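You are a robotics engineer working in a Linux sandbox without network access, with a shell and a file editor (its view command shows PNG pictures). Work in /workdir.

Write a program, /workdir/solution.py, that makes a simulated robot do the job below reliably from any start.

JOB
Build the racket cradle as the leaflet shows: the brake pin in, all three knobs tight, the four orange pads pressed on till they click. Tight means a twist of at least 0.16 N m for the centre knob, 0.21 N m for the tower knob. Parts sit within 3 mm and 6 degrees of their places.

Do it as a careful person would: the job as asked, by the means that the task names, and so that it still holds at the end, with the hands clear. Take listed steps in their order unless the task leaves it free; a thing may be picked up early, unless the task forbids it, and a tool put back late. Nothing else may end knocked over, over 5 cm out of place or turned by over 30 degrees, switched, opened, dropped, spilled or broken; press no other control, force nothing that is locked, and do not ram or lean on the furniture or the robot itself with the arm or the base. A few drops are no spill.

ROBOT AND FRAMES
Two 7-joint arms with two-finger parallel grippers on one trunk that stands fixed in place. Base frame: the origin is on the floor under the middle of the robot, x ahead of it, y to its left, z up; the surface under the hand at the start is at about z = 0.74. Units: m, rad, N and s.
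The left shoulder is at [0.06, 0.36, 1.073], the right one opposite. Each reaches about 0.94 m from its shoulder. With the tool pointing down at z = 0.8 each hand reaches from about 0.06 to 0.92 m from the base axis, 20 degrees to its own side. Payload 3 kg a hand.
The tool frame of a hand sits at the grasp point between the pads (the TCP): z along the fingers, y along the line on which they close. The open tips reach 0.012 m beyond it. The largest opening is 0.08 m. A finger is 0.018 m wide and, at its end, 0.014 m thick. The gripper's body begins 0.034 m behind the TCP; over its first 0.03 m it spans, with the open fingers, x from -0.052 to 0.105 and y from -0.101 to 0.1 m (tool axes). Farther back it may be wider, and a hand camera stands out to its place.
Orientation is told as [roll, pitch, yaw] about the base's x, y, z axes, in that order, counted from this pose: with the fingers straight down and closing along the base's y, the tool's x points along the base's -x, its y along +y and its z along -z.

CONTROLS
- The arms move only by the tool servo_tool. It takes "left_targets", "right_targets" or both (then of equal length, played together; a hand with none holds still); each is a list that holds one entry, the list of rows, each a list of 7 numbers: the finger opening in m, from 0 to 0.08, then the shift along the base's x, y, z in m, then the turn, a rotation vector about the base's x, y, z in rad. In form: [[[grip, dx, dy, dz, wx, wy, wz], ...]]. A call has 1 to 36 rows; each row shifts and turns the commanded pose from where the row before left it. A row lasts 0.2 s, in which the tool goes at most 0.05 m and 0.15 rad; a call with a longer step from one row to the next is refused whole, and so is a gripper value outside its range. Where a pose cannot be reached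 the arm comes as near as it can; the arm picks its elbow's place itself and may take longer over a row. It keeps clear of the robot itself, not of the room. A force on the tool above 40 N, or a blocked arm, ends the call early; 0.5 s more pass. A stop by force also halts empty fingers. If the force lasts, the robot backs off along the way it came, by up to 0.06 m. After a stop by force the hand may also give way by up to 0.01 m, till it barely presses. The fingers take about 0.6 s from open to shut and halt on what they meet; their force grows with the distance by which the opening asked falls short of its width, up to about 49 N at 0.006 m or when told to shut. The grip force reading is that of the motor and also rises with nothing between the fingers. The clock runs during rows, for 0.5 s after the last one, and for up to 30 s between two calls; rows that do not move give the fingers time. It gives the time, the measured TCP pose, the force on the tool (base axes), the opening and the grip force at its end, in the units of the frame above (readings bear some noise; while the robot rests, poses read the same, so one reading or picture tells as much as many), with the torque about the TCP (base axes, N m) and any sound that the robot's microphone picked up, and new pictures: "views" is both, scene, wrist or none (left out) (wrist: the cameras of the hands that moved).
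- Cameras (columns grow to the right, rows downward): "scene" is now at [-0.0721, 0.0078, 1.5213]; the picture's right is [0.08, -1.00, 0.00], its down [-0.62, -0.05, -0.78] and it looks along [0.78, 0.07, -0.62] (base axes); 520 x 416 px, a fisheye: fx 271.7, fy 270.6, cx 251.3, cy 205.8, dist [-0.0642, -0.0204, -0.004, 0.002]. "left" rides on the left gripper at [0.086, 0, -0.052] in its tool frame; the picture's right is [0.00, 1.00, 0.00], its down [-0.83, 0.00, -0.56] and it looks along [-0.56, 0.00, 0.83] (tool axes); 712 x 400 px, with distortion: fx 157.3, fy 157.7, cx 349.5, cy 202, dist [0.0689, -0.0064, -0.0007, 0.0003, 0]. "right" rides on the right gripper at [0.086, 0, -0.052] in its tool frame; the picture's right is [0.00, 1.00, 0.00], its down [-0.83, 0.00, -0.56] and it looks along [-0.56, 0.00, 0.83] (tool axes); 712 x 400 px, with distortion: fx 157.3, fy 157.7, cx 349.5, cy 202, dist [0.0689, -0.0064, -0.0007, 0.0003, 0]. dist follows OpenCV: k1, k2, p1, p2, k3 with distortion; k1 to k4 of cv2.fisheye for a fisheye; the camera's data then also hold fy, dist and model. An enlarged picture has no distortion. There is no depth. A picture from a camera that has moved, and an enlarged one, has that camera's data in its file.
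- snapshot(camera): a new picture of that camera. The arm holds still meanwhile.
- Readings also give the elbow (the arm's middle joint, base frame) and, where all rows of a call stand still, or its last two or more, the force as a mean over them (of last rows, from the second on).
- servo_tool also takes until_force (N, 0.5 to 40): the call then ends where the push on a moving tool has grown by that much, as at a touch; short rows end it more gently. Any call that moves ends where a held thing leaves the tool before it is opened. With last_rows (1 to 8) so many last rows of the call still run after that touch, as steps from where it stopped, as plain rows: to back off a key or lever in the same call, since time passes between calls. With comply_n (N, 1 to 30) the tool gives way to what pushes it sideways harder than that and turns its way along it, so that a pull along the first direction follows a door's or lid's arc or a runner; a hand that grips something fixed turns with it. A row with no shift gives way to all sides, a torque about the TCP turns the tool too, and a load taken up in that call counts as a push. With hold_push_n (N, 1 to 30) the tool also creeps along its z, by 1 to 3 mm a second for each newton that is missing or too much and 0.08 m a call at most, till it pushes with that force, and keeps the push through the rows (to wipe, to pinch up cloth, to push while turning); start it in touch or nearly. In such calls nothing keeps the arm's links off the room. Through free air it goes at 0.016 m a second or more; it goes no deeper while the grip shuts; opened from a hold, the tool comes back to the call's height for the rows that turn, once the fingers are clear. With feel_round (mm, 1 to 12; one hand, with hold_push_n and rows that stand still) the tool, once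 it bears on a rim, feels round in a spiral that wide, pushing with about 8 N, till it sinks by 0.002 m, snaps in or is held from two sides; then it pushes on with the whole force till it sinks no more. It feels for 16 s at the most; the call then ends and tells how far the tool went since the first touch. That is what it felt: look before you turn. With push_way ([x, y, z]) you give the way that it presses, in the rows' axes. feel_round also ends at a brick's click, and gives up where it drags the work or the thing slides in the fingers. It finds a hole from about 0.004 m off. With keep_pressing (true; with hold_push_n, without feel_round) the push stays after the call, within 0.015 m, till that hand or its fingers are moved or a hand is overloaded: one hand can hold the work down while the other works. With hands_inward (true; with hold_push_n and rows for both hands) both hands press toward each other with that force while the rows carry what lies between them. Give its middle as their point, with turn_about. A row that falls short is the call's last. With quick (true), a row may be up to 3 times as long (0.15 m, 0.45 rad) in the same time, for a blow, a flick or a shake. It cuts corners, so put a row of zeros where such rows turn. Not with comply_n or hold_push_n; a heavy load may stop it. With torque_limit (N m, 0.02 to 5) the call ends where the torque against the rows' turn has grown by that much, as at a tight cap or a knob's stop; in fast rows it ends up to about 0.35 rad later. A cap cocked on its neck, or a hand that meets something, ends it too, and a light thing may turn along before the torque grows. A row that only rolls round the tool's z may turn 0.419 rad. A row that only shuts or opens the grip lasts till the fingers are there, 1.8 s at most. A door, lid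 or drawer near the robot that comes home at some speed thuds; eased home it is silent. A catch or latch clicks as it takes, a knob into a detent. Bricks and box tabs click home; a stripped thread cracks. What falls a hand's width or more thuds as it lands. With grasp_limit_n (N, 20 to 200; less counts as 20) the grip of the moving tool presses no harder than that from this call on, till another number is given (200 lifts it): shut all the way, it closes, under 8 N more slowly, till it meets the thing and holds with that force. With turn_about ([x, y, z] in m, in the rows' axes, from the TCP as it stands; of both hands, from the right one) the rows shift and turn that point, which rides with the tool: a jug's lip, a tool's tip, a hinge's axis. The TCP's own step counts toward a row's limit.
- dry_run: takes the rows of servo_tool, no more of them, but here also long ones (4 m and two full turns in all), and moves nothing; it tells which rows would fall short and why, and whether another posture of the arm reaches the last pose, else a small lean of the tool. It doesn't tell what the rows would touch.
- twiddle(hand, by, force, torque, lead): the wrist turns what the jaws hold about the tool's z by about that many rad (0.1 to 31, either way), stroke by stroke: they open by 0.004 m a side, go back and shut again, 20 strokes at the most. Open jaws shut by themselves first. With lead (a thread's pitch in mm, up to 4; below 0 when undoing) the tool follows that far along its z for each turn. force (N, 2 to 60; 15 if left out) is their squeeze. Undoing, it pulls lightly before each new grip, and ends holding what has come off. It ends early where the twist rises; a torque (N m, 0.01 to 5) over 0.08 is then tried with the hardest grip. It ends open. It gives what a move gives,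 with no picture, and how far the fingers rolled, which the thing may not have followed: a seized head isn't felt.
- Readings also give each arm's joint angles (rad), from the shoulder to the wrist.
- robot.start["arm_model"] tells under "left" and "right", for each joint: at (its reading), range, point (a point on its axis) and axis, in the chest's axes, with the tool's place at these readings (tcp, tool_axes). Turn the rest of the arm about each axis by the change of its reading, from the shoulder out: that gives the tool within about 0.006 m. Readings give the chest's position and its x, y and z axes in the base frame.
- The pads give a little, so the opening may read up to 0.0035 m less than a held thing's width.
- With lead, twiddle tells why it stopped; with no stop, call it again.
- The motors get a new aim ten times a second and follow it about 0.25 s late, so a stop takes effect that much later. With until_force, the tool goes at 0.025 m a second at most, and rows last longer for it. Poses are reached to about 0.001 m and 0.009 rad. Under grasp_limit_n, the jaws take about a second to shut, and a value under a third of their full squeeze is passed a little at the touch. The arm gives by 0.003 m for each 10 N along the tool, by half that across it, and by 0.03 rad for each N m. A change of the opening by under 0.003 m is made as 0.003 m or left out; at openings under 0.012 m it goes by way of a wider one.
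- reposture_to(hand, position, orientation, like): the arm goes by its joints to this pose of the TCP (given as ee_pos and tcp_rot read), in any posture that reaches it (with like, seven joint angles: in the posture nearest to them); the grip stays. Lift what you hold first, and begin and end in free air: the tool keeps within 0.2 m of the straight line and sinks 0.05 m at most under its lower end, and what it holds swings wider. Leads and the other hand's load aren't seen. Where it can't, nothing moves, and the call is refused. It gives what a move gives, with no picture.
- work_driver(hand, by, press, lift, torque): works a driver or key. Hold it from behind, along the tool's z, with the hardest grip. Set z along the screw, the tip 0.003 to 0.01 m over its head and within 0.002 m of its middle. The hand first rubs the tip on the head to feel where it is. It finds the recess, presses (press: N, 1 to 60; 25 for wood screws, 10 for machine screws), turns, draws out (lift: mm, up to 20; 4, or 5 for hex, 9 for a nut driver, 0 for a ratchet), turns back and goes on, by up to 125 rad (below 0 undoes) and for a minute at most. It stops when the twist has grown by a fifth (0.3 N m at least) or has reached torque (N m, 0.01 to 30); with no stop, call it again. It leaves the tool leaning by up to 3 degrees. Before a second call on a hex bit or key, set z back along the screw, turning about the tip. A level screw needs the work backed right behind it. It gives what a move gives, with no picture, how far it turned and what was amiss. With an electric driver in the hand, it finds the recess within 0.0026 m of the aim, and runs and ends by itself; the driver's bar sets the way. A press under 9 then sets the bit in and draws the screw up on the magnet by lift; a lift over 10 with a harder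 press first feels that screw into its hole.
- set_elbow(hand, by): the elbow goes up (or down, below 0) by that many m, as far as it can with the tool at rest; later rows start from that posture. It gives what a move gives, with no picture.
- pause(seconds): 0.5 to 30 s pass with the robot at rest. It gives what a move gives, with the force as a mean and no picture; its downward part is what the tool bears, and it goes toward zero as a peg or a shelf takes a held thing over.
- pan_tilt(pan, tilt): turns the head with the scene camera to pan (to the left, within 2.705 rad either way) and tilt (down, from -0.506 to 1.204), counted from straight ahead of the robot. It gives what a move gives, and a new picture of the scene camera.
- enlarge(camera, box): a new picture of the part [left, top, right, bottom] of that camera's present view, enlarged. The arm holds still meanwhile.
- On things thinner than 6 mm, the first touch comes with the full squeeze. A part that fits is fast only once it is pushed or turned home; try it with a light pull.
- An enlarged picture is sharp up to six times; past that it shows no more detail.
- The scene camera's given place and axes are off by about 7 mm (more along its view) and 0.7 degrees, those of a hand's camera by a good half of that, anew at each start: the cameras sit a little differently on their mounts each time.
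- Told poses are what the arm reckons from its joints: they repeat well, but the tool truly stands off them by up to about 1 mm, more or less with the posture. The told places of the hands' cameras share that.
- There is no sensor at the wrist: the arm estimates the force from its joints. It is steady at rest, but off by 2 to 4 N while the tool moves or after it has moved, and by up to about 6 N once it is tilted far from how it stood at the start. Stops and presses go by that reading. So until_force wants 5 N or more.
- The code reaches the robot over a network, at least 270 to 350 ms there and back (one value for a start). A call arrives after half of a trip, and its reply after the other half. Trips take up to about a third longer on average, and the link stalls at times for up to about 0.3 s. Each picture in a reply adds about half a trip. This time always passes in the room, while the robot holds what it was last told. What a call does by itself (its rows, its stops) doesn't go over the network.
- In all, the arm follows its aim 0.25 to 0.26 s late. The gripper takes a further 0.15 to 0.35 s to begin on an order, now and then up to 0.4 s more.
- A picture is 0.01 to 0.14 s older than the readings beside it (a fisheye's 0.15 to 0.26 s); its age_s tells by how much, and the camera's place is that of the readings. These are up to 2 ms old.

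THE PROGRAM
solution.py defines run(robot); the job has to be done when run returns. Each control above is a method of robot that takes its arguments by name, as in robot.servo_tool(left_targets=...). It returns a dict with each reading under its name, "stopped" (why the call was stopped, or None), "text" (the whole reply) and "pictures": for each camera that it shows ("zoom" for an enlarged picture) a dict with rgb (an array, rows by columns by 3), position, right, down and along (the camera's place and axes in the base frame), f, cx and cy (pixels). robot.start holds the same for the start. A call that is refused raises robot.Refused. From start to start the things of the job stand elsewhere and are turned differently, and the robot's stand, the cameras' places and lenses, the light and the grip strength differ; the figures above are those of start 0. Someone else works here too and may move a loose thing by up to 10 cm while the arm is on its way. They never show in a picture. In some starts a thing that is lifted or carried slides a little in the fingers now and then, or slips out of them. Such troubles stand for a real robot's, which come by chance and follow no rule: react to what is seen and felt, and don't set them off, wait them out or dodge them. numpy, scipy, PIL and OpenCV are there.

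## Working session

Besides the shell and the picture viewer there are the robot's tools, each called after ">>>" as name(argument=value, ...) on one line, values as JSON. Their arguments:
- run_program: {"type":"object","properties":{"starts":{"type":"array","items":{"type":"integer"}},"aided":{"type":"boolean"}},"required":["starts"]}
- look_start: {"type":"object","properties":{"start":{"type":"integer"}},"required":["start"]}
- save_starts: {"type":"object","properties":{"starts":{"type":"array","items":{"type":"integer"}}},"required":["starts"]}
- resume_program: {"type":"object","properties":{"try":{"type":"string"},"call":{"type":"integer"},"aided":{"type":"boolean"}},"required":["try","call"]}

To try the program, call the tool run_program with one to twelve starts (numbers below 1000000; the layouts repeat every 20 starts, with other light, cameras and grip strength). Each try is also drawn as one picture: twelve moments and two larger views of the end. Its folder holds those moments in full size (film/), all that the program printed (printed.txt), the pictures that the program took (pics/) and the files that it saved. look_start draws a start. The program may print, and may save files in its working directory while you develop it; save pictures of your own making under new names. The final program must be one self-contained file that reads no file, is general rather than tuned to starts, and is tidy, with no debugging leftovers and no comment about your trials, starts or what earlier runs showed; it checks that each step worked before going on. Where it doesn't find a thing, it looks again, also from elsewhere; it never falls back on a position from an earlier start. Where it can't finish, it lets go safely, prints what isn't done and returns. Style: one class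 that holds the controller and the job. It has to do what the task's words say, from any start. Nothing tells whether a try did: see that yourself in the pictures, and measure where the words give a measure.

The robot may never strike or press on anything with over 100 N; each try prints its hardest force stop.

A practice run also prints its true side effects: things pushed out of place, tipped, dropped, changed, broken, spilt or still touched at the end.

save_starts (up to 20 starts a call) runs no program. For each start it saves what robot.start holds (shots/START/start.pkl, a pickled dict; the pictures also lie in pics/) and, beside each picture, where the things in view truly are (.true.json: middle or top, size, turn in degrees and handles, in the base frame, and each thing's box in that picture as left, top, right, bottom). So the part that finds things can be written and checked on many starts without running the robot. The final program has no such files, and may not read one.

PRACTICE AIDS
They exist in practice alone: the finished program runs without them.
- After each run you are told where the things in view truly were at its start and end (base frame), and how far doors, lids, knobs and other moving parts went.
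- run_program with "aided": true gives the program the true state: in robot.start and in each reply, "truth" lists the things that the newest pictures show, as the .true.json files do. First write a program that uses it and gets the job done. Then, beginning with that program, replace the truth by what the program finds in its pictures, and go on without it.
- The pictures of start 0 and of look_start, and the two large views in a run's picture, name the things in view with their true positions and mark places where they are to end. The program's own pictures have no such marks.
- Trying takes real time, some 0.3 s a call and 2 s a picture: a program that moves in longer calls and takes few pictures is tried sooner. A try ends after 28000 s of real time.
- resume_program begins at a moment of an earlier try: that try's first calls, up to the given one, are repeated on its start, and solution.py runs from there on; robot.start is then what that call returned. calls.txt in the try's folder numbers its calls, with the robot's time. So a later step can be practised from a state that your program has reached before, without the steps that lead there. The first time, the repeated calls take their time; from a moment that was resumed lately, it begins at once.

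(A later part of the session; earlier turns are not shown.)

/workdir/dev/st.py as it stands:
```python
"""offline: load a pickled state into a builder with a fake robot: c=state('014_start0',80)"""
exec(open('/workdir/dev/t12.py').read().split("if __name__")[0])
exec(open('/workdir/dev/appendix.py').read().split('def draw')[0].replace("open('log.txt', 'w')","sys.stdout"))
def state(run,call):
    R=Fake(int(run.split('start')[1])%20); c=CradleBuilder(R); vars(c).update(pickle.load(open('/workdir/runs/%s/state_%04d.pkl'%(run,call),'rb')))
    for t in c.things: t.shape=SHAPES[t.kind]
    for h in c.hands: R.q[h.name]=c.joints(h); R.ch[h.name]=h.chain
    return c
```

>>> run_program(starts=[124,125,126,127,128,129,130,131,132,133,134,135])

```text
start 124: the program ran to its end; ended at 2188 s after 923 calls; force stops 0; side effects: none; picture: runs/042_start124/film.png
truly, at the start (base frame, m): cradle base middle [0.441, 0.172, 0.78], turned -149.0 degrees; thrust ring middle [0.602, -0.255, 0.752], turned 90.0 degrees; turntable bar middle [0.656, 0.099, 0.79], turned -79.0 degrees; brake pin middle [0.57, -0.329, 0.772], turned 149.0 degrees; tower block middle [0.536, -0.236, 0.773], turned 43.0 degrees; shoulder arm middle [0.57, 0.455, 0.776], turned 1.0 degrees; head support middle [0.357, 0.503, 0.775], turned -89.0 degrees; tower block middle [0.53, -0.309, 0.773], turned -91.0 degrees; shoulder arm middle [0.455, 0.452, 0.776], turned 1.0 degrees; head support middle [0.359, 0.398, 0.775], turned -89.0 degrees; centre knob middle [0.602, -0.19, 0.757], turned 90.0 degrees; tower knob middle [0.455, -0.205, 0.757], turned 90.0 degrees; shoulder pad middle [0.57, -0.135, 0.753], turned 47.0 degrees; shoulder pad middle [0.406, -0.242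, 0.761], turned -166.0 degrees; tower knob middle [0.455, -0.305, 0.757], turned 90.0 degrees; shoulder pad middle [0.383, -0.281, 0.761], turned 90.0 degrees
truly, at the end (base frame, m): cradle base middle [0.436, 0.18, 0.78], turned -143.0 degrees; thrust ring middle [0.435, 0.18, 0.784], turned 111.0 degrees; turntable bar middle [0.437, 0.18, 0.839], turned -144.0 degrees; brake pin middle [0.391, 0.147, 0.792], turned 43.0 degrees; tower block middle [0.316, 0.093, 0.826], turned 36.0 degrees; shoulder arm middle [0.542, 0.256, 0.879], turned 36.0 degrees; head support middle [0.55, 0.262, 0.888], turned 32.0 degrees; tower block middle [0.558, 0.268, 0.826], turned -145.0 degrees; shoulder arm middle [0.332, 0.104, 0.879], turned -143.0 degrees; head support middle [0.323, 0.098, 0.888], turned -145.0 degrees; centre knob middle [0.436, 0.18, 0.81], turned -19.0 degrees; tower knob middle [0.566, 0.274, 0.882], turned 104.0 degrees; shoulder pad middle [0.307, 0.196, 0.905], turned 19.0 degrees; shoulder pad middle [0.565, 0.164, 0.905], turned -158.0 degrees; tower knob middle [0.307, 0.086, 0.882], turned 112.0 degrees; shoulder pad middle [0.462, 0.307, 0.905], turned 139.0 degrees
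The cradle is built.

start 125: the program ran to its end; ended at 2048 s after 861 calls; force stops 0; side effects: none; picture: runs/042_start125/film.png
truly, at the start (base frame, m): cradle base middle [0.426, 0.144, 0.78], turned 128.0 degrees; thrust ring middle [0.583, -0.217, 0.752], turned -159.0 degrees; turntable bar middle [0.639, 0.14, 0.79], turned -96.0 degrees; brake pin middle [0.418, -0.158, 0.757], turned -69.0 degrees; tower block middle [0.53, -0.149, 0.773], turned -90.0 degrees; shoulder arm middle [0.61, 0.49, 0.776], turned 176.0 degrees; head support middle [0.393, 0.523, 0.775], turned -95.0 degrees; tower block middle [0.548, -0.305, 0.773], turned 32.0 degrees; shoulder arm middle [0.486, 0.568, 0.776], turned -12.0 degrees; head support middle [0.471, 0.391, 0.775], turned 60.0 degrees; centre knob middle [0.602, -0.14, 0.757], turned 90.0 degrees; tower knob middle [0.364, -0.273, 0.757], turned -29.0 degrees; shoulder pad middle [0.364, -0.115, 0.761], turned -80.0 degrees; shoulder pad middle [0.478, -0.251, 0.761], turned 0.0 degrees; tower knob middle [0.418, -0.257, 0.757], turned 0.0 degrees; shoulder pad middle [0.49, -0.207, 0.761], turned 175.0 degrees
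truly, at the end (base frame, m): cradle base middle [0.425, 0.146, 0.78], turned 128.0 degrees; thrust ring middle [0.426, 0.146, 0.784], turned -154.0 degrees; turntable bar middle [0.425, 0.146, 0.839], turned -52.0 degrees; brake pin middle [0.391, 0.188, 0.792], turned -62.0 degrees; tower block middle [0.517, 0.029, 0.826], turned -54.0 degrees; shoulder arm middle [0.345, 0.248, 0.879], turned 128.0 degrees; head support middle [0.339, 0.256, 0.888], turned 125.0 degrees; tower block middle [0.334, 0.263, 0.826], turned 130.0 degrees; shoulder arm middle [0.505, 0.043, 0.879], turned -53.0 degrees; head support middle [0.512, 0.035, 0.888], turned -53.0 degrees; centre knob middle [0.425, 0.146, 0.81], turned 62.0 degrees; tower knob middle [0.524, 0.019, 0.882], turned -74.0 degrees; shoulder pad middle [0.554, 0.125, 0.906], turned -75.0 degrees; shoulder pad middle [0.436, 0.274, 0.906], turned 37.0 degrees; tower knob middle [0.327, 0.272, 0.882], turned 14.0 degrees; shoulder pad middle [0.297, 0.166, 0.906], turned -147.0 degrees
The cradle is built.

start 126: the program ran to its end; ended at 2075 s after 904 calls; force stops 0; side effects: none; picture: runs/042_start126/film.png
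truly, at the start (base frame, m): cradle base middle [0.481, 0.207, 0.78], turned -108.0 degrees; thrust ring middle [0.581, -0.29, 0.752], turned -56.0 degrees; turntable bar middle [0.69, 0.131, 0.79], turned 78.0 degrees; brake pin middle [0.422, -0.144, 0.757], turned -78.0 degrees; tower block middle [0.581, -0.144, 0.773], turned 73.0 degrees; shoulder arm middle [0.646, 0.478, 0.776], turned -2.0 degrees; head support middle [0.375, 0.582, 0.767], turned 67.0 degrees; tower block middle [0.576, -0.212, 0.773], turned -16.0 degrees; shoulder arm middle [0.531, 0.482, 0.776], turned -2.0 degrees; head support middle [0.437, 0.498, 0.775], turned 54.0 degrees; centre knob middle [0.641, -0.143, 0.757], turned 88.0 degrees; tower knob middle [0.509, -0.198, 0.757], turned 34.0 degrees; shoulder pad middle [0.515, -0.101, 0.761], turned -146.0 degrees; shoulder pad middle [0.448, -0.192, 0.761], turned 174.0 degrees; tower knob middle [0.491, -0.254, 0.757], turned 88.0 degrees; shoulder pad middle [0.408, -0.211, 0.761], turned 0.0 degrees
truly, at the end (base frame, m): cradle base middle [0.481, 0.207, 0.78], turned -108.0 degrees; thrust ring middle [0.481, 0.207, 0.784], turned -52.0 degrees; turntable bar middle [0.481, 0.206, 0.839], turned 72.0 degrees; brake pin middle [0.464, 0.155, 0.793], turned -100.0 degrees; tower block middle [0.527, 0.347, 0.826], turned 71.0 degrees; shoulder arm middle [0.44, 0.083, 0.879], turned -109.0 degrees; head support middle [0.525, 0.338, 0.888], turned 72.0 degrees; tower block middle [0.434, 0.064, 0.826], turned 72.0 degrees; shoulder arm middle [0.522, 0.329, 0.879], turned 72.0 degrees; head support middle [0.437, 0.074, 0.888], turned -110.0 degrees; centre knob middle [0.481, 0.207, 0.81], turned 99.0 degrees; tower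 knob middle [0.531, 0.358, 0.882], turned 63.0 degrees; shoulder pad middle [0.595, 0.269, 0.906], turned -123.0 degrees; shoulder pad middle [0.427, 0.322, 0.906], turned -168.0 degrees; tower knob middle [0.431, 0.054, 0.882], turned 63.0 degrees; shoulder pad middle [0.368, 0.145, 0.905], turned 16.0 degrees
The cradle is built.

start 127: the program ran to its end; ended at 2170 s after 900 calls; force stops 0; side effects: none; picture: runs/042_start127/film.png
truly, at the start (base frame, m): cradle base middle [0.565, 0.022, 0.78], turned -68.0 degrees; thrust ring middle [0.752, -0.255, 0.752], turned 90.0 degrees; turntable bar middle [0.768, 0.094, 0.79], turned 70.0 degrees; brake pin middle [0.55, -0.198, 0.757], turned -2.0 degrees; tower block middle [0.67, -0.247, 0.773], turned 162.0 degrees; shoulder arm middle [0.721, 0.432, 0.776], turned -4.0 degrees; head support middle [0.513, 0.5, 0.775], turned -94.0 degrees; tower block middle [0.704, -0.348, 0.773], turned 174.0 degrees; shoulder arm middle [0.607, 0.44, 0.776], turned -4.0 degrees; head support middle [0.507, 0.395, 0.775], turned -94.0 degrees; centre knob middle [0.752, -0.19, 0.757], turned 90.0 degrees; tower knob middle [0.77, -0.349, 0.757], turned 99.0 degrees; shoulder pad middle [0.462, -0.12, 0.752], turned 37.0 degrees; shoulder pad middle [0.512, -0.197, 0.761], turned -9.0 degrees; tower knob middle [0.596, -0.266, 0.757], turned -17.0 degrees; shoulder pad middle [0.511, -0.307, 0.761], turned -62.0 degrees
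truly, at the end (base frame, m): cradle base middle [0.564, 0.021, 0.78], turned -69.0 degrees; thrust ring middle [0.563, 0.021, 0.784], turned 112.0 degrees; turntable bar middle [0.564, 0.02, 0.839], turned 111.0 degrees; brake pin middle [0.584, -0.03, 0.792], turned 119.0 degrees; tower block middle [0.619, -0.119, 0.826], turned 110.0 degrees; shoulder arm middle [0.61, -0.1, 0.879], turned -68.0 degrees; head support middle [0.513, 0.15, 0.888], turned 108.0 degrees; tower block middle [0.511, 0.159, 0.826], turned -68.0 degrees; shoulder arm middle [0.518, 0.141, 0.879], turned 112.0 degrees; head support middle [0.615, -0.109, 0.888], turned -69.0 degrees; centre knob middle [0.564, 0.021, 0.81], turned -2.0 degrees; tower knob middle [0.623, -0.129, 0.882], turned 123.0 degrees; shoulder pad middle [0.679, -0.034, 0.905], turned 82.0 degrees; shoulder pad middle [0.516, -0.1, 0.905], turned -8.0 degrees; tower knob middle [0.506, 0.169, 0.882], turned -1.0 degrees; shoulder pad middle [0.612, 0.141, 0.905], turned -30.0 degrees
The cradle is built.

start 128: the program ran to its end; ended at 2205 s after 947 calls; force stops 0; side effects: none; picture: runs/042_start128/film.png
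truly, at the start (base frame, m): cradle base middle [0.462, 0.007, 0.78], turned 15.0 degrees; thrust ring middle [0.588, -0.252, 0.752], turned 0.0 degrees; turntable bar middle [0.634, 0.058, 0.79], turned -86.0 degrees; brake pin middle [0.465, -0.354, 0.757], turned 164.0 degrees; tower block middle [0.516, -0.232, 0.773], turned 126.0 degrees; shoulder arm middle [0.582, 0.452, 0.776], turned -2.0 degrees; head support middle [0.389, 0.525, 0.775], turned -99.0 degrees; tower block middle [0.53, -0.309, 0.773], turned -90.0 degrees; shoulder arm middle [0.467, 0.457, 0.776], turned -2.0 degrees; head support middle [0.368, 0.41, 0.775], turned -92.0 degrees; centre knob middle [0.602, -0.19, 0.757], turned 90.0 degrees; tower knob middle [0.435, -0.197, 0.757], turned 172.0 degrees; shoulder pad middle [0.503, -0.153, 0.761], turned 38.0 degrees; shoulder pad middle [0.485, -0.305, 0.761], turned -121.0 degrees; tower knob middle [0.582, -0.356, 0.757], turned -120.0 degrees; shoulder pad middle [0.383, -0.281, 0.761], turned 90.0 degrees
truly, at the end (base frame, m): cradle base middle [0.462, 0.012, 0.78], turned 17.0 degrees; thrust ring middle [0.463, 0.012, 0.784], turned 15.0 degrees; turntable bar middle [0.462, 0.013, 0.839], turned -164.0 degrees; brake pin middle [0.515, 0.028, 0.792], turned 44.0 degrees; tower block middle [0.605, 0.055, 0.826], turned -165.0 degrees; shoulder arm middle [0.587, 0.049, 0.879], turned 17.0 degrees; head support middle [0.597, 0.052, 0.888], turned 14.0 degrees; tower block middle [0.319, -0.028, 0.826], turned -163.0 degrees; shoulder arm middle [0.338, -0.023, 0.879], turned -164.0 degrees; head support middle [0.329, -0.026, 0.888], turned -162.0 degrees; centre knob middle [0.462, 0.012, 0.81], turned -32.0 degrees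; tower knob middle [0.616, 0.057, 0.882], turned 157.0 degrees; shoulder pad middle [0.579, -0.046, 0.905], turned 46.0 degrees; shoulder pad middle [0.528, 0.123, 0.905], turned -87.0 degrees; tower knob middle [0.309, -0.032, 0.882], turned -130.0 degrees; shoulder pad middle [0.397, -0.098, 0.905], turned 94.0 degrees
Setback: the pad has moved.
The cradle is built.

start 129: the program ran to its end; ended at 2104 s after 928 calls; force stops 0; side effects: none; picture: runs/042_start129/film.png
truly, at the start (base frame, m): cradle base middle [0.518, 0.03, 0.78], turned -90.0 degrees; thrust ring middle [0.702, -0.205, 0.752], turned 90.0 degrees; turntable bar middle [0.728, 0.119, 0.79], turned -80.0 degrees; brake pin middle [0.702, -0.27, 0.776], turned 90.0 degrees; tower block middle [0.638, -0.157, 0.773], turned 60.0 degrees; shoulder arm middle [0.711, 0.449, 0.776], turned 2.0 degrees; head support middle [0.488, 0.554, 0.775], turned -53.0 degrees; tower block middle [0.614, -0.302, 0.773], turned 106.0 degrees; shoulder arm middle [0.596, 0.445, 0.776], turned 2.0 degrees; head support middle [0.5, 0.426, 0.775], turned -48.0 degrees; centre knob middle [0.702, -0.14, 0.757], turned 90.0 degrees; tower knob middle [0.576, -0.156, 0.757], turned -35.0 degrees; shoulder pad middle [0.483, -0.127, 0.761], turned 90.0 degrees; shoulder pad middle [0.483, -0.179, 0.761], turned 90.0 degrees; tower knob middle [0.616, -0.233, 0.757], turned 102.0 degrees; shoulder pad middle [0.534, -0.215, 0.761], turned -89.0 degrees
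truly, at the end (base frame, m): cradle base middle [0.518, 0.03, 0.78], turned -90.0 degrees; thrust ring middle [0.518, 0.03, 0.784], turned 180.0 degrees; turntable bar middle [0.519, 0.031, 0.839], turned -92.0 degrees; brake pin middle [0.516, -0.025, 0.793], turned 99.0 degrees; tower block middle [0.524, 0.18, 0.826], turned 88.0 degrees; shoulder arm middle [0.514, -0.098, 0.879], turned -92.0 degrees; head support middle [0.513, -0.109, 0.888], turned -95.0 degrees; tower block middle [0.512, -0.117, 0.826], turned 87.0 degrees; shoulder arm middle [0.524, 0.16, 0.879], turned 87.0 degrees; head support middle [0.524, 0.171, 0.888], turned 85.0 degrees; centre knob middle [0.518, 0.03, 0.81], turned 83.0 degrees; tower knob middle [0.512, -0.129, 0.882], turned -22.0 degrees; shoulder pad middle [0.483, -0.127, 0.761], turned 90.0 degrees; shoulder pad middle [0.427, -0.06, 0.906], turned 94.0 degrees; tower knob middle [0.525, 0.191, 0.882], turned 112.0 degrees; shoulder pad middle [0.434, 0.129, 0.905], turned -97.0 degrees
Setback: the tower knob has moved.
Setback: no way is found to take the pad.
Setback: no way is found to take the pad.
Setback: no way is found to take the pad.
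Setback: no way is found to take the pad.
Setback: no way is found to take the pad.
Setback: no way is found to take the pad.
Setback: no way is found to take the pad.
Setback: no way is found to take the pad.
Broke off: there were too many setbacks.
Not done: pad.

start 130: the program ran to its end; ended at 2129 s after 890 calls; force stops 0; side effects: none; picture: runs/042_start130/film.png
truly, at the start (base frame, m): cradle base middle [0.431, 0.084, 0.78], turned -117.0 degrees; thrust ring middle [0.592, -0.223, 0.752], turned -90.0 degrees; turntable bar middle [0.627, 0.117, 0.79], turned -78.0 degrees; brake pin middle [0.541, -0.282, 0.756], turned -16.0 degrees; tower block middle [0.475, -0.144, 0.773], turned -91.0 degrees; shoulder arm middle [0.586, 0.488, 0.776], turned 7.0 degrees; head support middle [0.369, 0.515, 0.775], turned -83.0 degrees; tower block middle [0.517, -0.211, 0.773], turned 4.0 degrees; shoulder arm middle [0.472, 0.474, 0.776], turned 7.0 degrees; head support middle [0.387, 0.365, 0.775], turned -9.0 degrees; centre knob middle [0.602, -0.14, 0.757], turned 90.0 degrees; tower knob middle [0.38, -0.17, 0.757], turned -113.0 degrees; shoulder pad middle [0.483, -0.086, 0.753], turned -24.0 degrees; shoulder pad middle [0.438, -0.211, 0.761], turned 91.0 degrees; tower knob middle [0.455, -0.255, 0.757], turned 90.0 degrees; shoulder pad middle [0.498, -0.299, 0.761], turned -87.0 degrees
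truly, at the end (base frame, m): cradle base middle [0.431, 0.084, 0.78], turned -117.0 degrees; thrust ring middle [0.431, 0.084, 0.784], turned -16.0 degrees; turntable bar middle [0.431, 0.084, 0.839], turned -116.0 degrees; brake pin middle [0.407, 0.035, 0.792], turned -18.0 degrees; tower block middle [0.366, -0.049, 0.826], turned -117.0 degrees; shoulder arm middle [0.374, -0.032, 0.879], turned -116.0 degrees; head support middle [0.369, -0.041, 0.888], turned -117.0 degrees; tower block middle [0.496, 0.218, 0.826], turned 61.0 degrees; shoulder arm middle [0.488, 0.201, 0.879], turned 63.0 degrees; head support middle [0.493, 0.21, 0.888], turned 60.0 degrees; centre knob middle [0.431, 0.084, 0.81], turned 108.0 degrees; tower knob middle [0.36, -0.059, 0.882], turned -157.0 degrees; shoulder pad middle [0.468, -0.039, 0.906], turned 16.0 degrees; shoulder pad middle [0.551, 0.13, 0.906], turned 113.0 degrees; tower knob middle [0.502, 0.228, 0.882], turned 85.0 degrees; shoulder pad middle [0.31, 0.038, 0.905], turned -37.0 degrees
Setback: the bar slipped out of the fingers.
The cradle is built.

start 131: the program ran to its end; ended at 2358 s after 970 calls; force stops 0; side effects: none; picture: runs/042_start131/film.png
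truly, at the start (base frame, m): cradle base middle [0.597, 0.182, 0.78], turned -44.0 degrees; thrust ring middle [0.752, -0.205, 0.752], turned 90.0 degrees; turntable bar middle [0.81, 0.109, 0.79], turned -80.0 degrees; brake pin middle [0.69, -0.256, 0.757], turned -63.0 degrees; tower block middle [0.68, -0.149, 0.773], turned -90.0 degrees; shoulder arm middle [0.727, 0.478, 0.776], turned 8.0 degrees; head support middle [0.491, 0.611, 0.752], turned -171.0 degrees; tower block middle [0.547, -0.282, 0.773], turned -171.0 degrees; shoulder arm middle [0.613, 0.462, 0.776], turned 8.0 degrees; head support middle [0.524, 0.398, 0.775], turned -82.0 degrees; centre knob middle [0.732, -0.144, 0.757], turned -85.0 degrees; tower knob middle [0.623, -0.14, 0.757], turned -179.0 degrees; shoulder pad middle [0.473, -0.238, 0.753], turned 70.0 degrees; shoulder pad middle [0.58, -0.21, 0.761], turned -29.0 degrees; tower knob middle [0.631, -0.235, 0.757], turned 176.0 degrees; shoulder pad middle [0.609, -0.299, 0.761], turned -159.0 degrees
truly, at the end (base frame, m): cradle base middle [0.597, 0.182, 0.78], turned -44.0 degrees; thrust ring middle [0.597, 0.183, 0.784], turned 119.0 degrees; turntable bar middle [0.597, 0.182, 0.839], turned -44.0 degrees; brake pin middle [0.637, 0.144, 0.792], turned 89.0 degrees; tower block middle [0.704, 0.079, 0.826], turned -45.0 degrees; shoulder arm middle [0.69, 0.092, 0.879], turned -44.0 degrees; head support middle [0.698, 0.086, 0.888], turned -47.0 degrees; tower block middle [0.489, 0.286, 0.826], turned 136.0 degrees; shoulder arm middle [0.503, 0.272, 0.879], turned 136.0 degrees; head support middle [0.496, 0.28, 0.888], turned 133.0 degrees; centre knob middle [0.597, 0.182, 0.81], turned -110.0 degrees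; tower knob middle [0.482, 0.294, 0.882], turned -174.0 degrees; shoulder pad middle [0.727, 0.18, 0.906], turned 101.0 degrees; shoulder pad middle [0.467, 0.185, 0.905], turned 4.0 degrees; tower knob middle [0.712, 0.071, 0.882], turned 146.0 degrees; shoulder pad middle [0.603, 0.054, 0.905], turned -135.0 degrees
Setback: the pin slipped out of the fingers.
Setback: the support slipped out of the fingers.
The cradle is built.

start 132: the program ran to its end; ended at 2212 s after 900 calls; force stops 0; side effects: none; picture: runs/042_start132/film.png
truly, at the start (base frame, m): cradle base middle [0.623, 0.07, 0.78], turned 26.0 degrees; thrust ring middle [0.752, -0.205, 0.752], turned 90.0 degrees; turntable bar middle [0.811, 0.107, 0.79], turned -80.0 degrees; brake pin middle [0.706, -0.203, 0.757], turned -168.0 degrees; tower block middle [0.68, -0.149, 0.773], turned -90.0 degrees; shoulder arm middle [0.732, 0.49, 0.776], turned -4.0 degrees; head support middle [0.514, 0.567, 0.775], turned 67.0 degrees; tower block middle [0.66, -0.291, 0.773], turned -119.0 degrees; shoulder arm middle [0.617, 0.498, 0.776], turned -4.0 degrees; head support middle [0.517, 0.417, 0.775], turned -109.0 degrees; centre knob middle [0.741, -0.137, 0.757], turned 76.0 degrees; tower knob middle [0.595, -0.14, 0.757], turned -151.0 degrees; shoulder pad middle [0.685, -0.086, 0.753], turned 145.0 degrees; shoulder pad middle [0.591, -0.3, 0.761], turned 104.0 degrees; tower knob middle [0.592, -0.247, 0.757], turned -168.0 degrees; shoulder pad middle [0.533, -0.231, 0.761], turned 90.0 degrees
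truly, at the end (base frame, m): cradle base middle [0.623, 0.07, 0.78], turned 26.0 degrees; thrust ring middle [0.623, 0.07, 0.784], turned 118.0 degrees; turntable bar middle [0.623, 0.07, 0.839], turned 26.0 degrees; brake pin middle [0.671, 0.095, 0.792], turned -146.0 degrees; tower block middle [0.755, 0.137, 0.826], turned 25.0 degrees; shoulder arm middle [0.738, 0.128, 0.879], turned 27.0 degrees; head support middle [0.748, 0.133, 0.888], turned 26.0 degrees; tower block middle [0.489, 0.004, 0.826], turned -153.0 degrees; shoulder arm middle [0.507, 0.013, 0.879], turned -154.0 degrees; head support middle [0.498, 0.008, 0.888], turned -157.0 degrees; centre knob middle [0.623, 0.07, 0.81], turned 80.0 degrees; tower knob middle [0.48, -0.001, 0.882], turned -156.0 degrees; shoulder pad middle [0.668, 0.191, 0.905], turned 174.0 degrees; shoulder pad middle [0.577, -0.05, 0.906], turned 115.0 degrees; tower knob middle [0.766, 0.142, 0.882], turned -164.0 degrees; shoulder pad middle [0.499, 0.108, 0.906], turned 105.0 degrees
The cradle is built.

start 133: the program ran to its end; ended at 2317 s after 950 calls; force stops 0; side effects: none; picture: runs/042_start133/film.png
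truly, at the start (base frame, m): cradle base middle [0.707, 0.061, 0.78], turned -108.0 degrees; thrust ring middle [0.852, -0.205, 0.752], turned 90.0 degrees; turntable bar middle [0.899, 0.112, 0.79], turned -93.0 degrees; brake pin middle [0.706, -0.202, 0.757], turned 25.0 degrees; tower block middle [0.778, -0.228, 0.773], turned -159.0 degrees; shoulder arm middle [0.873, 0.441, 0.776], turned -6.0 degrees; head support middle [0.667, 0.516, 0.775], turned -96.0 degrees; tower block middle [0.775, -0.288, 0.773], turned -168.0 degrees; shoulder arm middle [0.758, 0.453, 0.776], turned -6.0 degrees; head support middle [0.657, 0.411, 0.775], turned -96.0 degrees; centre knob middle [0.852, -0.14, 0.757], turned 90.0 degrees; tower knob middle [0.695, -0.13, 0.757], turned -137.0 degrees; shoulder pad middle [0.603, -0.191, 0.761], turned -5.0 degrees; shoulder pad middle [0.658, -0.195, 0.761], turned -121.0 degrees; tower knob middle [0.705, -0.255, 0.757], turned 90.0 degrees; shoulder pad middle [0.617, -0.257, 0.761], turned 10.0 degrees
truly, at the end (base frame, m): cradle base middle [0.707, 0.061, 0.78], turned -108.0 degrees; thrust ring middle [0.707, 0.061, 0.784], turned 163.0 degrees; turntable bar middle [0.707, 0.062, 0.839], turned -108.0 degrees; brake pin middle [0.691, 0.009, 0.792], turned 79.0 degrees; tower block middle [0.754, 0.203, 0.826], turned -109.0 degrees; shoulder arm middle [0.667, -0.062, 0.879], turned -108.0 degrees; head support middle [0.75, 0.195, 0.888], turned 69.0 degrees; tower block middle [0.662, -0.08, 0.826], turned -111.0 degrees; shoulder arm middle [0.747, 0.185, 0.879], turned 72.0 degrees; head support middle [0.664, -0.071, 0.888], turned -111.0 degrees; centre knob middle [0.707, 0.061, 0.81], turned 90.0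 degrees; tower knob middle [0.757, 0.214, 0.882], turned -137.0 degrees; shoulder pad middle [0.82, 0.124, 0.905], turned 55.0 degrees; shoulder pad middle [0.653, 0.179, 0.905], turned -116.0 degrees; tower knob middle [0.658, -0.09, 0.882], turned 84.0 degrees; shoulder pad middle [0.593, -0.002, 0.906], turned 15.0 degrees
The cradle is built.

start 134: the program ran to its end; ended at 2343 s after 965 calls; force stops 0; side effects: none; picture: runs/042_start134/film.png
truly, at the start (base frame, m): cradle base middle [0.614, 0.221, 0.78], turned -28.0 degrees; thrust ring middle [0.802, -0.155, 0.752], turned 90.0 degrees; turntable bar middle [0.838, 0.155, 0.79], turned -84.0 degrees; brake pin middle [0.784, -0.239, 0.757], turned 75.0 degrees; tower block middle [0.73, -0.099, 0.773], turned -90.0 degrees; shoulder arm middle [0.792, 0.579, 0.776], turned -7.0 degrees; head support middle [0.583, 0.567, 0.775], turned -92.0 degrees; tower block middle [0.73, -0.209, 0.773], turned -90.0 degrees; shoulder arm middle [0.678, 0.511, 0.776], turned -2.0 degrees; head support middle [0.58, 0.481, 0.775], turned -49.0 degrees; centre knob middle [0.802, -0.09, 0.757], turned 90.0 degrees; tower knob middle [0.74, -0.157, 0.757], turned -3.0 degrees; shoulder pad middle [0.606, -0.072, 0.761], turned -118.0 degrees; shoulder pad middle [0.659, -0.254, 0.761], turned 117.0 degrees; tower knob middle [0.655, -0.205, 0.757], turned 90.0 degrees; shoulder pad middle [0.668, -0.128, 0.761], turned 64.0 degrees
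truly, at the end (base frame, m): cradle base middle [0.614, 0.221, 0.78], turned -28.0 degrees; thrust ring middle [0.614, 0.22, 0.784], turned 104.0 degrees; turntable bar middle [0.614, 0.22, 0.839], turned -29.0 degrees; brake pin middle [0.662, 0.195, 0.792], turned 130.0 degrees; tower block middle [0.744, 0.149, 0.826], turned -29.0 degrees; shoulder arm middle [0.727, 0.158, 0.879], turned -28.0 degrees; head support middle [0.491, 0.287, 0.888], turned 148.0 degrees; tower block middle [0.484, 0.293, 0.826], turned -26.0 degrees; shoulder arm middle [0.5, 0.282, 0.879], turned 152.0 degrees; head support middle [0.737, 0.154, 0.888], turned -30.0 degrees; centre knob middle [0.614, 0.221, 0.81], turned -48.0 degrees; tower knob middle [0.474, 0.297, 0.882], turned -16.0 degrees; shoulder pad middle [0.572, 0.344, 0.905], turned -89.0 degrees; shoulder pad middle [0.655, 0.098, 0.905], turned 136.0 degrees; tower knob middle [0.754, 0.143, 0.882], turned 107.0 degrees; shoulder pad middle [0.49, 0.188, 0.905], turned 73.0 degrees
The cradle is built.

start 135: the program ran to its end; ended at 2240 s after 969 calls; force stops 0; side effects: none; picture: runs/042_start135/film.png
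truly, at the start (base frame, m): cradle base middle [0.525, 0.22, 0.78], turned -98.0 degrees; thrust ring middle [0.702, -0.155, 0.752], turned 90.0 degrees; turntable bar middle [0.722, 0.175, 0.79], turned -108.0 degrees; brake pin middle [0.498, -0.189, 0.757], turned -50.0 degrees; tower block middle [0.63, -0.099, 0.773], turned -90.0 degrees; shoulder arm middle [0.686, 0.545, 0.776], turned 0.0 degrees; head support middle [0.457, 0.573, 0.775], turned 98.0 degrees; tower block middle [0.613, -0.166, 0.773], turned -77.0 degrees; shoulder arm middle [0.571, 0.545, 0.776], turned 0.0 degrees; head support middle [0.462, 0.485, 0.775], turned -87.0 degrees; centre knob middle [0.702, -0.09, 0.757], turned 90.0 degrees; tower knob middle [0.464, -0.136, 0.757], turned -59.0 degrees; shoulder pad middle [0.555, -0.051, 0.761], turned 143.0 degrees; shoulder pad middle [0.643, -0.258, 0.761], turned 37.0 degrees; tower knob middle [0.543, -0.194, 0.757], turned -95.0 degrees; shoulder pad middle [0.594, -0.282, 0.752], turned 177.0 degrees
truly, at the end (base frame, m): cradle base middle [0.525, 0.22, 0.78], turned -98.0 degrees; thrust ring middle [0.525, 0.22, 0.784], turned 80.0 degrees; turntable bar middle [0.525, 0.221, 0.839], turned -99.0 degrees; brake pin middle [0.517, 0.165, 0.792], turned 91.0 degrees; tower block middle [0.547, 0.368, 0.826], turned -99.0 degrees; shoulder arm middle [0.506, 0.092, 0.879], turned -99.0 degrees; head support middle [0.546, 0.359, 0.888], turned 80.0 degrees; tower block middle [0.504, 0.074, 0.826], turned -101.0 degrees; shoulder arm middle [0.544, 0.348, 0.879], turned 82.0 degrees; head support middle [0.505, 0.082, 0.888], turned -101.0 degrees; centre knob middle [0.525, 0.22, 0.81], turned 112.0 degrees; tower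 knob middle [0.502, 0.062, 0.882], turned -27.0 degrees; shoulder pad middle [0.626, 0.301, 0.906], turned 165.0 degrees; shoulder pad middle [0.424, 0.14, 0.905], turned 67.0 degrees; tower knob middle [0.549, 0.379, 0.882], turned -107.0 degrees; shoulder pad middle [0.598, 0.114, 0.905], turned -32.0 degrees
Setback: the tower knob slipped out of the fingers.
The cradle is built.
```

```bash
cd /workdir && cmp solution.py dev/final_v042.py && echo same && cat > /tmp/dev42.py <<'E'
import numpy as np
D={
124:"436 180 -143|435 180|437 180 -144|391 147|316 93 36,558 268 -145|542 256 36,332 104 -143|550 262 32,323 98 -145|436 180|566 274,307 86|307 196,565 164,462 307",
125:"425 146 128|426 146|425 146 -52|391 188|517 29 -54,334 263 130|345 248 128,505 43 -53|339 256 125,512 35 -53|425 146|524 19,327 272|554 125,436 274,297 166",
126:"481 207 -108|481 207|481 206 72|464 155|527 347 71,434 64 72|440 83 -109,522 329 72|525 338 72,437 74 -110|481 207|531 358,431 54|595 269,427 322,368 145",
127:"564 21 -69|563 21|564 20 111|584 -30|619 -119 110,511 159 -68|610 -100 -68,518 141 112|513 150 108,615 -109 -69|564 21|623 -129,506 169|679 -34,516 -100,612 141",
128:"462 12 17|463 12|462 13 -164|515 28|605 55 -165,319 -28 -163|587 49 17,338 -23 -164|597 52 14,329 -26 -162|462 12|616 57,309 -32|579 -46,528 123,397 -98",
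129:"518 30 -90|518 30|519 31 -92|516 -25|524 180 88,512 -117 87|514 -98 -92,524 160 87|513 -109 -95,524 171 85|518 30|512 -129,525 191|427 -60,434 129",
130:"431 84 -117|431 84|431 84 -116|407 35|366 -49 -117,496 218 61|374 -32 -116,488 201 63|369 -41 -117,493 210 60|431 84|360 -59,502 228|468 -39,551 130,310 38",
131:"597 182 -44|597 183|597 182 -44|637 144|704 79 -45,489 286 136|690 92 -44,503 272 136|698 86 -47,496 280 133|597 182|482 294,712 71|727 180,467 185,603 54",
132:"623 70 26|623 70|623 70 26|671 95|755 137 25,489 4 -153|738 128 27,507 13 -154|748 133 26,498 8 -157|623 70|480 -1,766 142|668 191,577 -50,499 108",
133:"707 61 -108|707 61|707 62 -108|691 9|754 203 -109,662 -80 -111|667 -62 -108,747 185 72|750 195 69,664 -71 -111|707 61|757 214,658 -90|820 124,653 179,593 -2",
134:"614 221 -28|614 220|614 220 -29|662 195|744 149 -29,484 293 -26|727 158 -28,500 282 152|491 287 148,737 154 -30|614 221|474 297,754 143|572 344,655 98,490 188",
135:"525 220 -98|525 220|525 221 -99|517 165|547 368 -99,504 74 -101|506 92 -99,544 348 82|546 359 80,505 82 -101|525 220|502 62,549 379|626 301,424 140,598 114"}
E
sed -n '/^names=/,$p' /tmp/dev38.py >> /tmp/dev42.py && python /tmp/dev42.py; tail -5 runs/042_start129/calls.txt | cut -c1-200; ls runs/042_start129 runs/042_start129/film
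```

```text
same
124 ring 1.0 bar 1.0/1° pin 1.1 block 3.4/2° arm 3.4/1° support 3.2/5° cknob 0.0 tknob 3.2 pad 4.5 pad-on-arm 0.7
125 ring 1.0 bar 0.0/0° pin 1.3 block 0.8/2° arm 1.5/1° support 1.5/3° cknob 0.0 tknob 1.0 pad 2.4 pad-on-arm 0.8
126 ring 0.0 bar 1.0/0° pin 0.3 block 1.7/1° arm 1.7/1° support 1.9/2° cknob 0.0 tknob 1.3 pad 1.8 pad-on-arm 1.0
127 ring 1.0 bar 1.0/0° pin 0.5 block 1.8/1° arm 0.6/1° support 1.6/3° cknob 0.0 tknob 1.8 pad 2.2 pad-on-arm 1.4
128 ring 1.0 bar 1.0/1° pin 0.4 block 3.6/2° arm 2.8/1° support 2.8/3° cknob 0.0 tknob 2.8 pad 2.6 pad-on-arm 0.8
129 ring 0.0 bar 1.4/2° pin 2.0 block 6.3/3° arm 6.1/3° support 6.2/5° cknob 0.0 tknob 7.1 pad 7.0 pad-on-arm 0.5
130 ring 0.0 bar 0.0/1° pin 1.0 block 2.9/2° arm 2.6/1° support 2.2/3° cknob 0.0 tknob 2.2 pad 3.1 pad-on-arm 1.1
131 ring 1.0 bar 0.0/0° pin 0.5 block 1.0/1° arm 1.3/0° support 1.3/3° cknob 0.0 tknob 0.9 pad 2.0 pad-on-arm 1.3
132 ring 0.0 bar 0.0/0° pin 1.7 block 2.6/1° arm 1.7/1° support 1.9/3° cknob 0.0 tknob 2.0 pad 1.2 pad-on-arm 1.7
133 ring 0.0 bar 1.0/0° pin 1.0 block 1.3/3° arm 1.3/0° support 1.3/3° cknob 0.0 tknob 1.3 pad 2.1 pad-on-arm 1.3
134 ring 1.0 bar 1.0/1° pin 0.6 block 2.6/2° arm 2.6/0° support 1.5/4° cknob 0.0 tknob 3.2 pad 1.3 pad-on-arm 1.7
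135 ring 0.0 bar 1.0/1° pin 0.6 block 1.6/3° arm 1.1/1° support 1.8/3° cknob 0.0 tknob 1.8 pad 1.9 pad-on-arm 1.3
924 2096.2 s servo_tool
925 2097.5 s pause
926 2097.8 s enlarge
927 2101.5 s servo_tool
928 2104.2 s reposture_to
runs/042_start129:
calls.txt
film
film.png
pics
printed.txt
solution.py

runs/042_start129/film:
00_0s.png
01_57s.png
02_125s.png
03_195s.png
04_305s.png
05_492s.png
06_699s.png
07_908s.png
08_1120s.png
09_1383s.png
10_1717s.png
11_2104s.png
```

View /workdir/runs/042_start129/film.png

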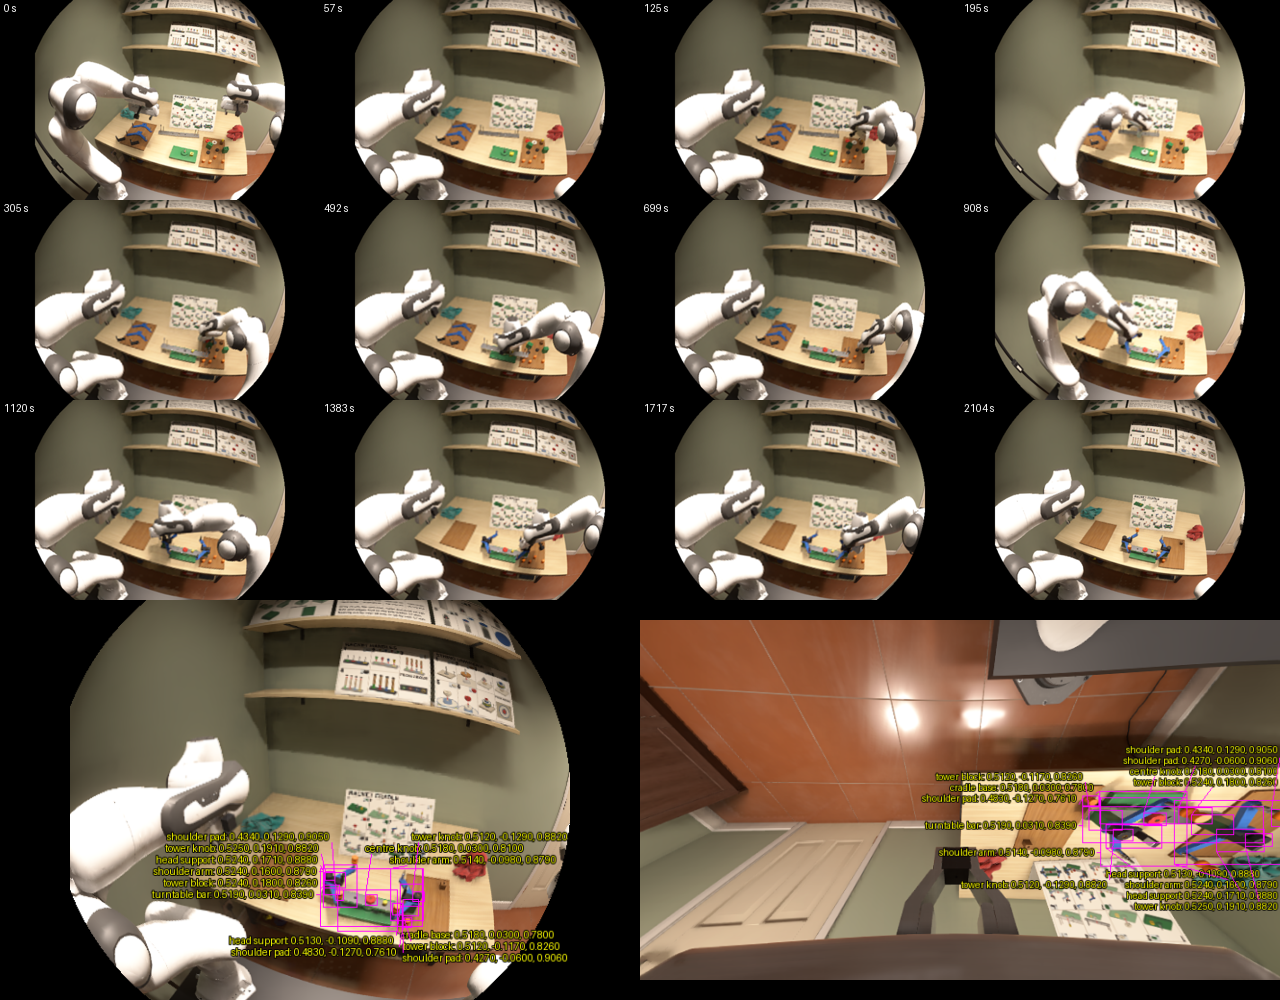

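```bash
cd /workdir && cat dev/sim.py; cat dev/mk.py; ls dev
```

```text
"""offline planning simulation: sim.py layouts seeds [v] ; vision is stubbed, motion follows the IK"""
exec(open('/workdir/dev/st.py').read())
import collections, traceback
RNG=np.random.default_rng(0)
def slide(*a,**k): pass
def refine(views,thing,doubt,*a,**k): pass
def agreement(*a): return .8
def shown_share(*a): return .5
def detect(*a,**k): return []
def find_hole_end(*a): pass
def edge_support(*a): return 1,1
def rate(views,thing,things): thing.score=.8; return .8
def settle(views,thing,things,doubt=3):
    thing.true=getattr(thing,'true',thing.pose)
    thing.pose=shifted(turned(thing.true,RNG.normal(0,.004,3),centre(thing)),RNG.normal(0,.6,3)); thing.score=.8; return .8
class Robot(Fake):
    want=0; w={'left':80,'right':80}
    def servo_tool(s,**a):
        h='left' if 'left_targets' in a else 'right'; r=Fake.servo_tool(s,**a)
        r[h+'_gripper_width']=max(r[h+'_gripper_width'],s.want/1e3)
        if a.get('until_force',0)>20: r['heard']='snap'
        return r
    def twiddle(s,hand,**a): return dict(s.reply(hand),text='torque asked for')
class Sim(CradleBuilder):
    verbose=False
    def note(s,*a):
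        s.notes.append(' '.join(short(x) for x in a))
        if s.verbose: print('   ',s.notes[-1])
    def picture(s,hand,*a):
        s.pics+=1; return Record(screens=[None],pose=s.tool(hand)@hand.camera,f=500)
    def notice(s,*a):
        for t in s.loose(): t.score=.8
        if s.dropped: s.things.append(s.dropped); s.dropped=None
    def measure_grasp(s,hand,gauge=None):
        if gauge: return
        hand.grasp=shifted(hand.grasp,RNG.normal(0,.3,3)*(1,0,1))
        if s.step==s.drop_step and hand.held.kind!='bar':
            s.drop_step=None; p=hand.held; hand.held=None; s.robot.want=0
            a,b=p.pose[:3,3],s.tool(hand)[:3,3]; at=a+RNG.uniform(0,1)*(b-a); s.last_seen[p.kind].append(at)
            s.dropped=s.scatter(p,at,120,True); s.note('DROP',p); raise RuntimeError('dev slip')
    def height_over(s,part,*a):
        part.pose=part.carrier.pose@part.seat; CradleBuilder.height_over(s,part,*a); part.pose=part.carrier.pose@part.seat; return 0.0
    def scatter(s,p,at,far,tumble):
        others=s.without(p); H=height_map(others); F=height_map([t for t in others if t.kind in TRAYS])
        for _ in range(500):
            d=RNG.normal(size=2); spot=at[:2]+unit(d)*far*np.sqrt(RNG.uniform())
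            rests=[r for r,_ in p.shape.rests if p.kind!='pin' or abs(r[2,2])<.01]
            axes=rot(0,0,RNG.uniform(0,6.28))@rests[RNG.integers(len(rests))] if tumble else rot(0,0,RNG.uniform(-.5,.5))@p.pose[:3,:3]
            T=resting(p.shape,axes,spot,others); pts=apply(T,p.shape.skin)
            if overlap(widened(H,2),pts)<.5 and (pts[:,:2]>s.bounds[0]).all() and (pts[:,:2]<s.bounds[1]).all():
                p.pose=p.true=T; break
        p.score=.8; return p
    def grip(s,part,plan,*a,**k):
        s.robot.want=plan.grip.width
        if s.verbose: s.note('take',part,plan)
        return CradleBuilder.grip(s,part,plan,*a,**k)
    def let_go(s,hand,*a):
        s.robot.want=0; p=CradleBuilder.let_go(s,hand,*a)
        if apply(p.pose,p.shape.corners)[:,2].min()<TABLE+20 and p.kind!='pin':
            ups=np.vstack([r[2]@likenesses(p.kind)[:,:3,:3] for r,_ in p.shape.rests]); up=ups[(ups@p.pose[2,:3]).argmax()]
            p.pose=resting(p.shape,rot(*swing(p.pose[:3,:3]@up,UP))@p.pose[:3,:3],centre(p),s.without(p))
        p.true=p.pose; return p
    def put_down(s,part,plan,*a,**k):
        s.note('put',part,plan.hand,plan.seat); s.puts+=1; return CradleBuilder.put_down(s,part,plan,*a,**k)
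    def drag(s,part,plan):
        s.note('drag',part,plan); s.puts+=100; CradleBuilder.drag(s,part,plan); part.true=part.pose; s.robot.want=0
    def inspect(s,hand,part):
        if s.step==s.move_step:
            s.move_step=None; s.scatter(part,centre(part),100,False); s.note('MOVE',part)
        return CradleBuilder.inspect(s,hand,part)
    def mount(s,kind,*a):
        s.step=len(s.cradle)-1
        if s.verbose: print('step',s.step,kind)
        return CradleBuilder.mount(s,kind,*a)
    def survey(s): pass
    def flatten(s,knob):
        CradleBuilder.flatten(s,knob); knob.flat=getattr(knob,'flat',0)+1
        if knob.kind=='tower knob' and knob.flat==1:
            t=min(s.of('arm'),key=lambda t:norm((t.pose-knob.pose)[:2,3])); t.pose=turned(t.pose,RNG.choice([-.05,.05])*UP,t.pose[:3,3])
    def nudge(s,t,*a):
        try: CradleBuilder.nudge(s,t,*a)
        except RuntimeError as e: print('nudge',t.kind,e); raise
        s.carry_along(t,turned(t.pose,a[-1]*UP,t.pose[:3,3]))
    def slacken(s,*a):
        try: CradleBuilder.slacken(s,*a)
        except RuntimeError as e: print('slacken',e); raise
    def square_bar(s):
        for t in s.of('bar'): s.carry_along(t,turned(t.pose,RNG.choice([-.03,.03])*UP,t.pose[:3,3]))
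        CradleBuilder.square_bar(s)
    def turn_bar(s):
        if not getattr(s,'spun',0):
            s.spun=1; t,=s.of('bar'); t.pose=turned(t.pose,RNG.uniform(-.4,.4)*UP,t.pose[:3,3])
        CradleBuilder.turn_bar(s)
        if abs(s.askew(*s.of('bar')))>.025: print('bar not turned back')
def make(layout,seed):
    global RNG; RNG=np.random.default_rng(seed*100+layout)
    f=sorted(glob.glob('/workdir/runs/02[34]_start%d/state_*.pkl'%layout))[0]
    R=Robot(layout); c=Sim(R); vars(c).update(pickle.load(open(f,'rb')))
    for t in c.things: t.shape=SHAPES[t.kind]
    for h in c.hands: R.q[h.name]=c.joints(h); R.ch[h.name]=h.chain; c.readings.update(R.reply(h.name))
    fresh=Sim(R)
    for h,g in zip(c.hands,fresh.hands): h.home=g.home; [setattr(h,k,v) for k,v in vars(g).items() if not hasattr(h,k)]
    c.bounds[1,1]=np.clip(c.bounds[0,1]+1330,c.bounds[1,1]-30,c.bounds[1,1]+120)
    if layout==17 and c.of('leaflet')[0].pose[0,3]<500: c.of('leaflet')[0].pose=frame((700,-100,740))
    c.cradle=[c.base]; c.notes=[]; c.pics=c.puts=0; c.step=-1; c.dropped=None
    c.move_step=RNG.integers(16) if seed else None; c.drop_step=RNG.integers(16) if seed%2==0 and seed else None
    c.absent=[k for k in PARTS for _ in range(SHAPES[k].count-len(c.of(k)))]
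    for k in c.absent: c.things.append(c.scatter(thing_of(k,np.eye(4)),centre(c.of(TRAYS[k not in TIPPING])[0]),130,False))
    return c
def one(a):
    global print
    import builtins
    c=make(*a); t=time.process_time(); out=[]
    print=lambda *x: (out.append(' '.join(map(str,x))),Sim.verbose and builtins.print(*x))
    try: c.build()
    except Exception: out.append(traceback.format_exc()[-600:])
    print=builtins.print
    ok=out[-1]=='The cradle is built.'; cnt=collections.Counter(o.replace('; trying again','').split('. Not done')[0] for o in out if 'dev slip' not in o and o!='The cradle is built.')
    return ok,'%d/%d %s cpu%.0f calls%s puts%d %s %s %s'%(*a,'ok' if ok else 'FAIL@%d'%c.step,time.process_time()-t,c.robot.n,c.puts,c.absent or '',dict(cnt) or '','' if ok else [n for n in c.notes if n[:4] in('MOVE','DROP')])
if __name__=='__main__':
    rng=lambda s:[i for a in s.split(',') for i in (range(int(a.split('-')[0]),int(a.split('-')[-1])+1))]
    jobs=[tuple(map(int,a.split('/'))) for a in sys.argv[1].split(',')] if '/' in sys.argv[1] else [(l,s) for s in rng(sys.argv[2]) for l in rng(sys.argv[1])]; Sim.verbose='v' in sys.argv[3:]
    import multiprocessing as mp
    res=[]
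    for ok,line in (map(one,jobs) if len(jobs)==1 else mp.Pool(2).imap(one,jobs)):
        res.append(ok)
        if not('q' in sys.argv[3:] and ok and '{' not in line): print(line[:420],flush=True)
    print(sum(res),'of',len(res))
"""mk.py [final] [resume=path] [stop=n] : builds solution.py from src"""
import sys,glob,subprocess
code=''.join(open(f).read() for f in sorted(glob.glob('/workdir/src/*.py')))
open('/workdir/build.py','w').write(code)
a=dict(x.split('=') if '=' in x else (x,1) for x in sys.argv[1:])
if 'final' not in a:
    app=open('/workdir/dev/appendix.py').read()
    if 'resume' in a: app=app.replace('RESUME = None','RESUME = %r'%('/workdir/runs/'+a['resume']))
    if 'stop' in a: app=app.replace('STOP_AFTER = None','STOP_AFTER = '+a['stop'])
    code+=app
    if 'extra' in a: code+=open('/workdir/dev/'+a['extra']).read()
compile(code,'solution.py','exec')
open('/workdir/solution.py','w').write(code)
print('built',len(code.split('\n')),'lines',a)
__pycache__
appendix.py
colours.pkl
dbg.py
drop.py
ds.py
ed.py
exp_head.py
final_v042.py
fixtures.pkl
fr.py
g0.py
kin.py
lg.py
lint.py
m1.py
m2.py
m3.py
m4.py
m5.py
m6.py
m7.py
meas.py
mk.py
mo.py
mounts.pkl
rb.py
sheet.py
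show.py
sim.py
st.py
stats.py
stuck.pkl
stuck.py
t1.py
t10.py
t11.py
t12.py
t2.py
t20.py
t21.py
t22.py
t23.py
t23v.py
t24.py
t25.py
t26.py
t3.py
t30.py
t31.py
t32.py
t33.py
t34.py
t4.py
t40.py
t5.py
t6.py
t7.py
t8.py
t9.py
truth.py
vis.py
x1.py
x_arm.py
x_cam.py
x_coax.py
x_spin.py
```

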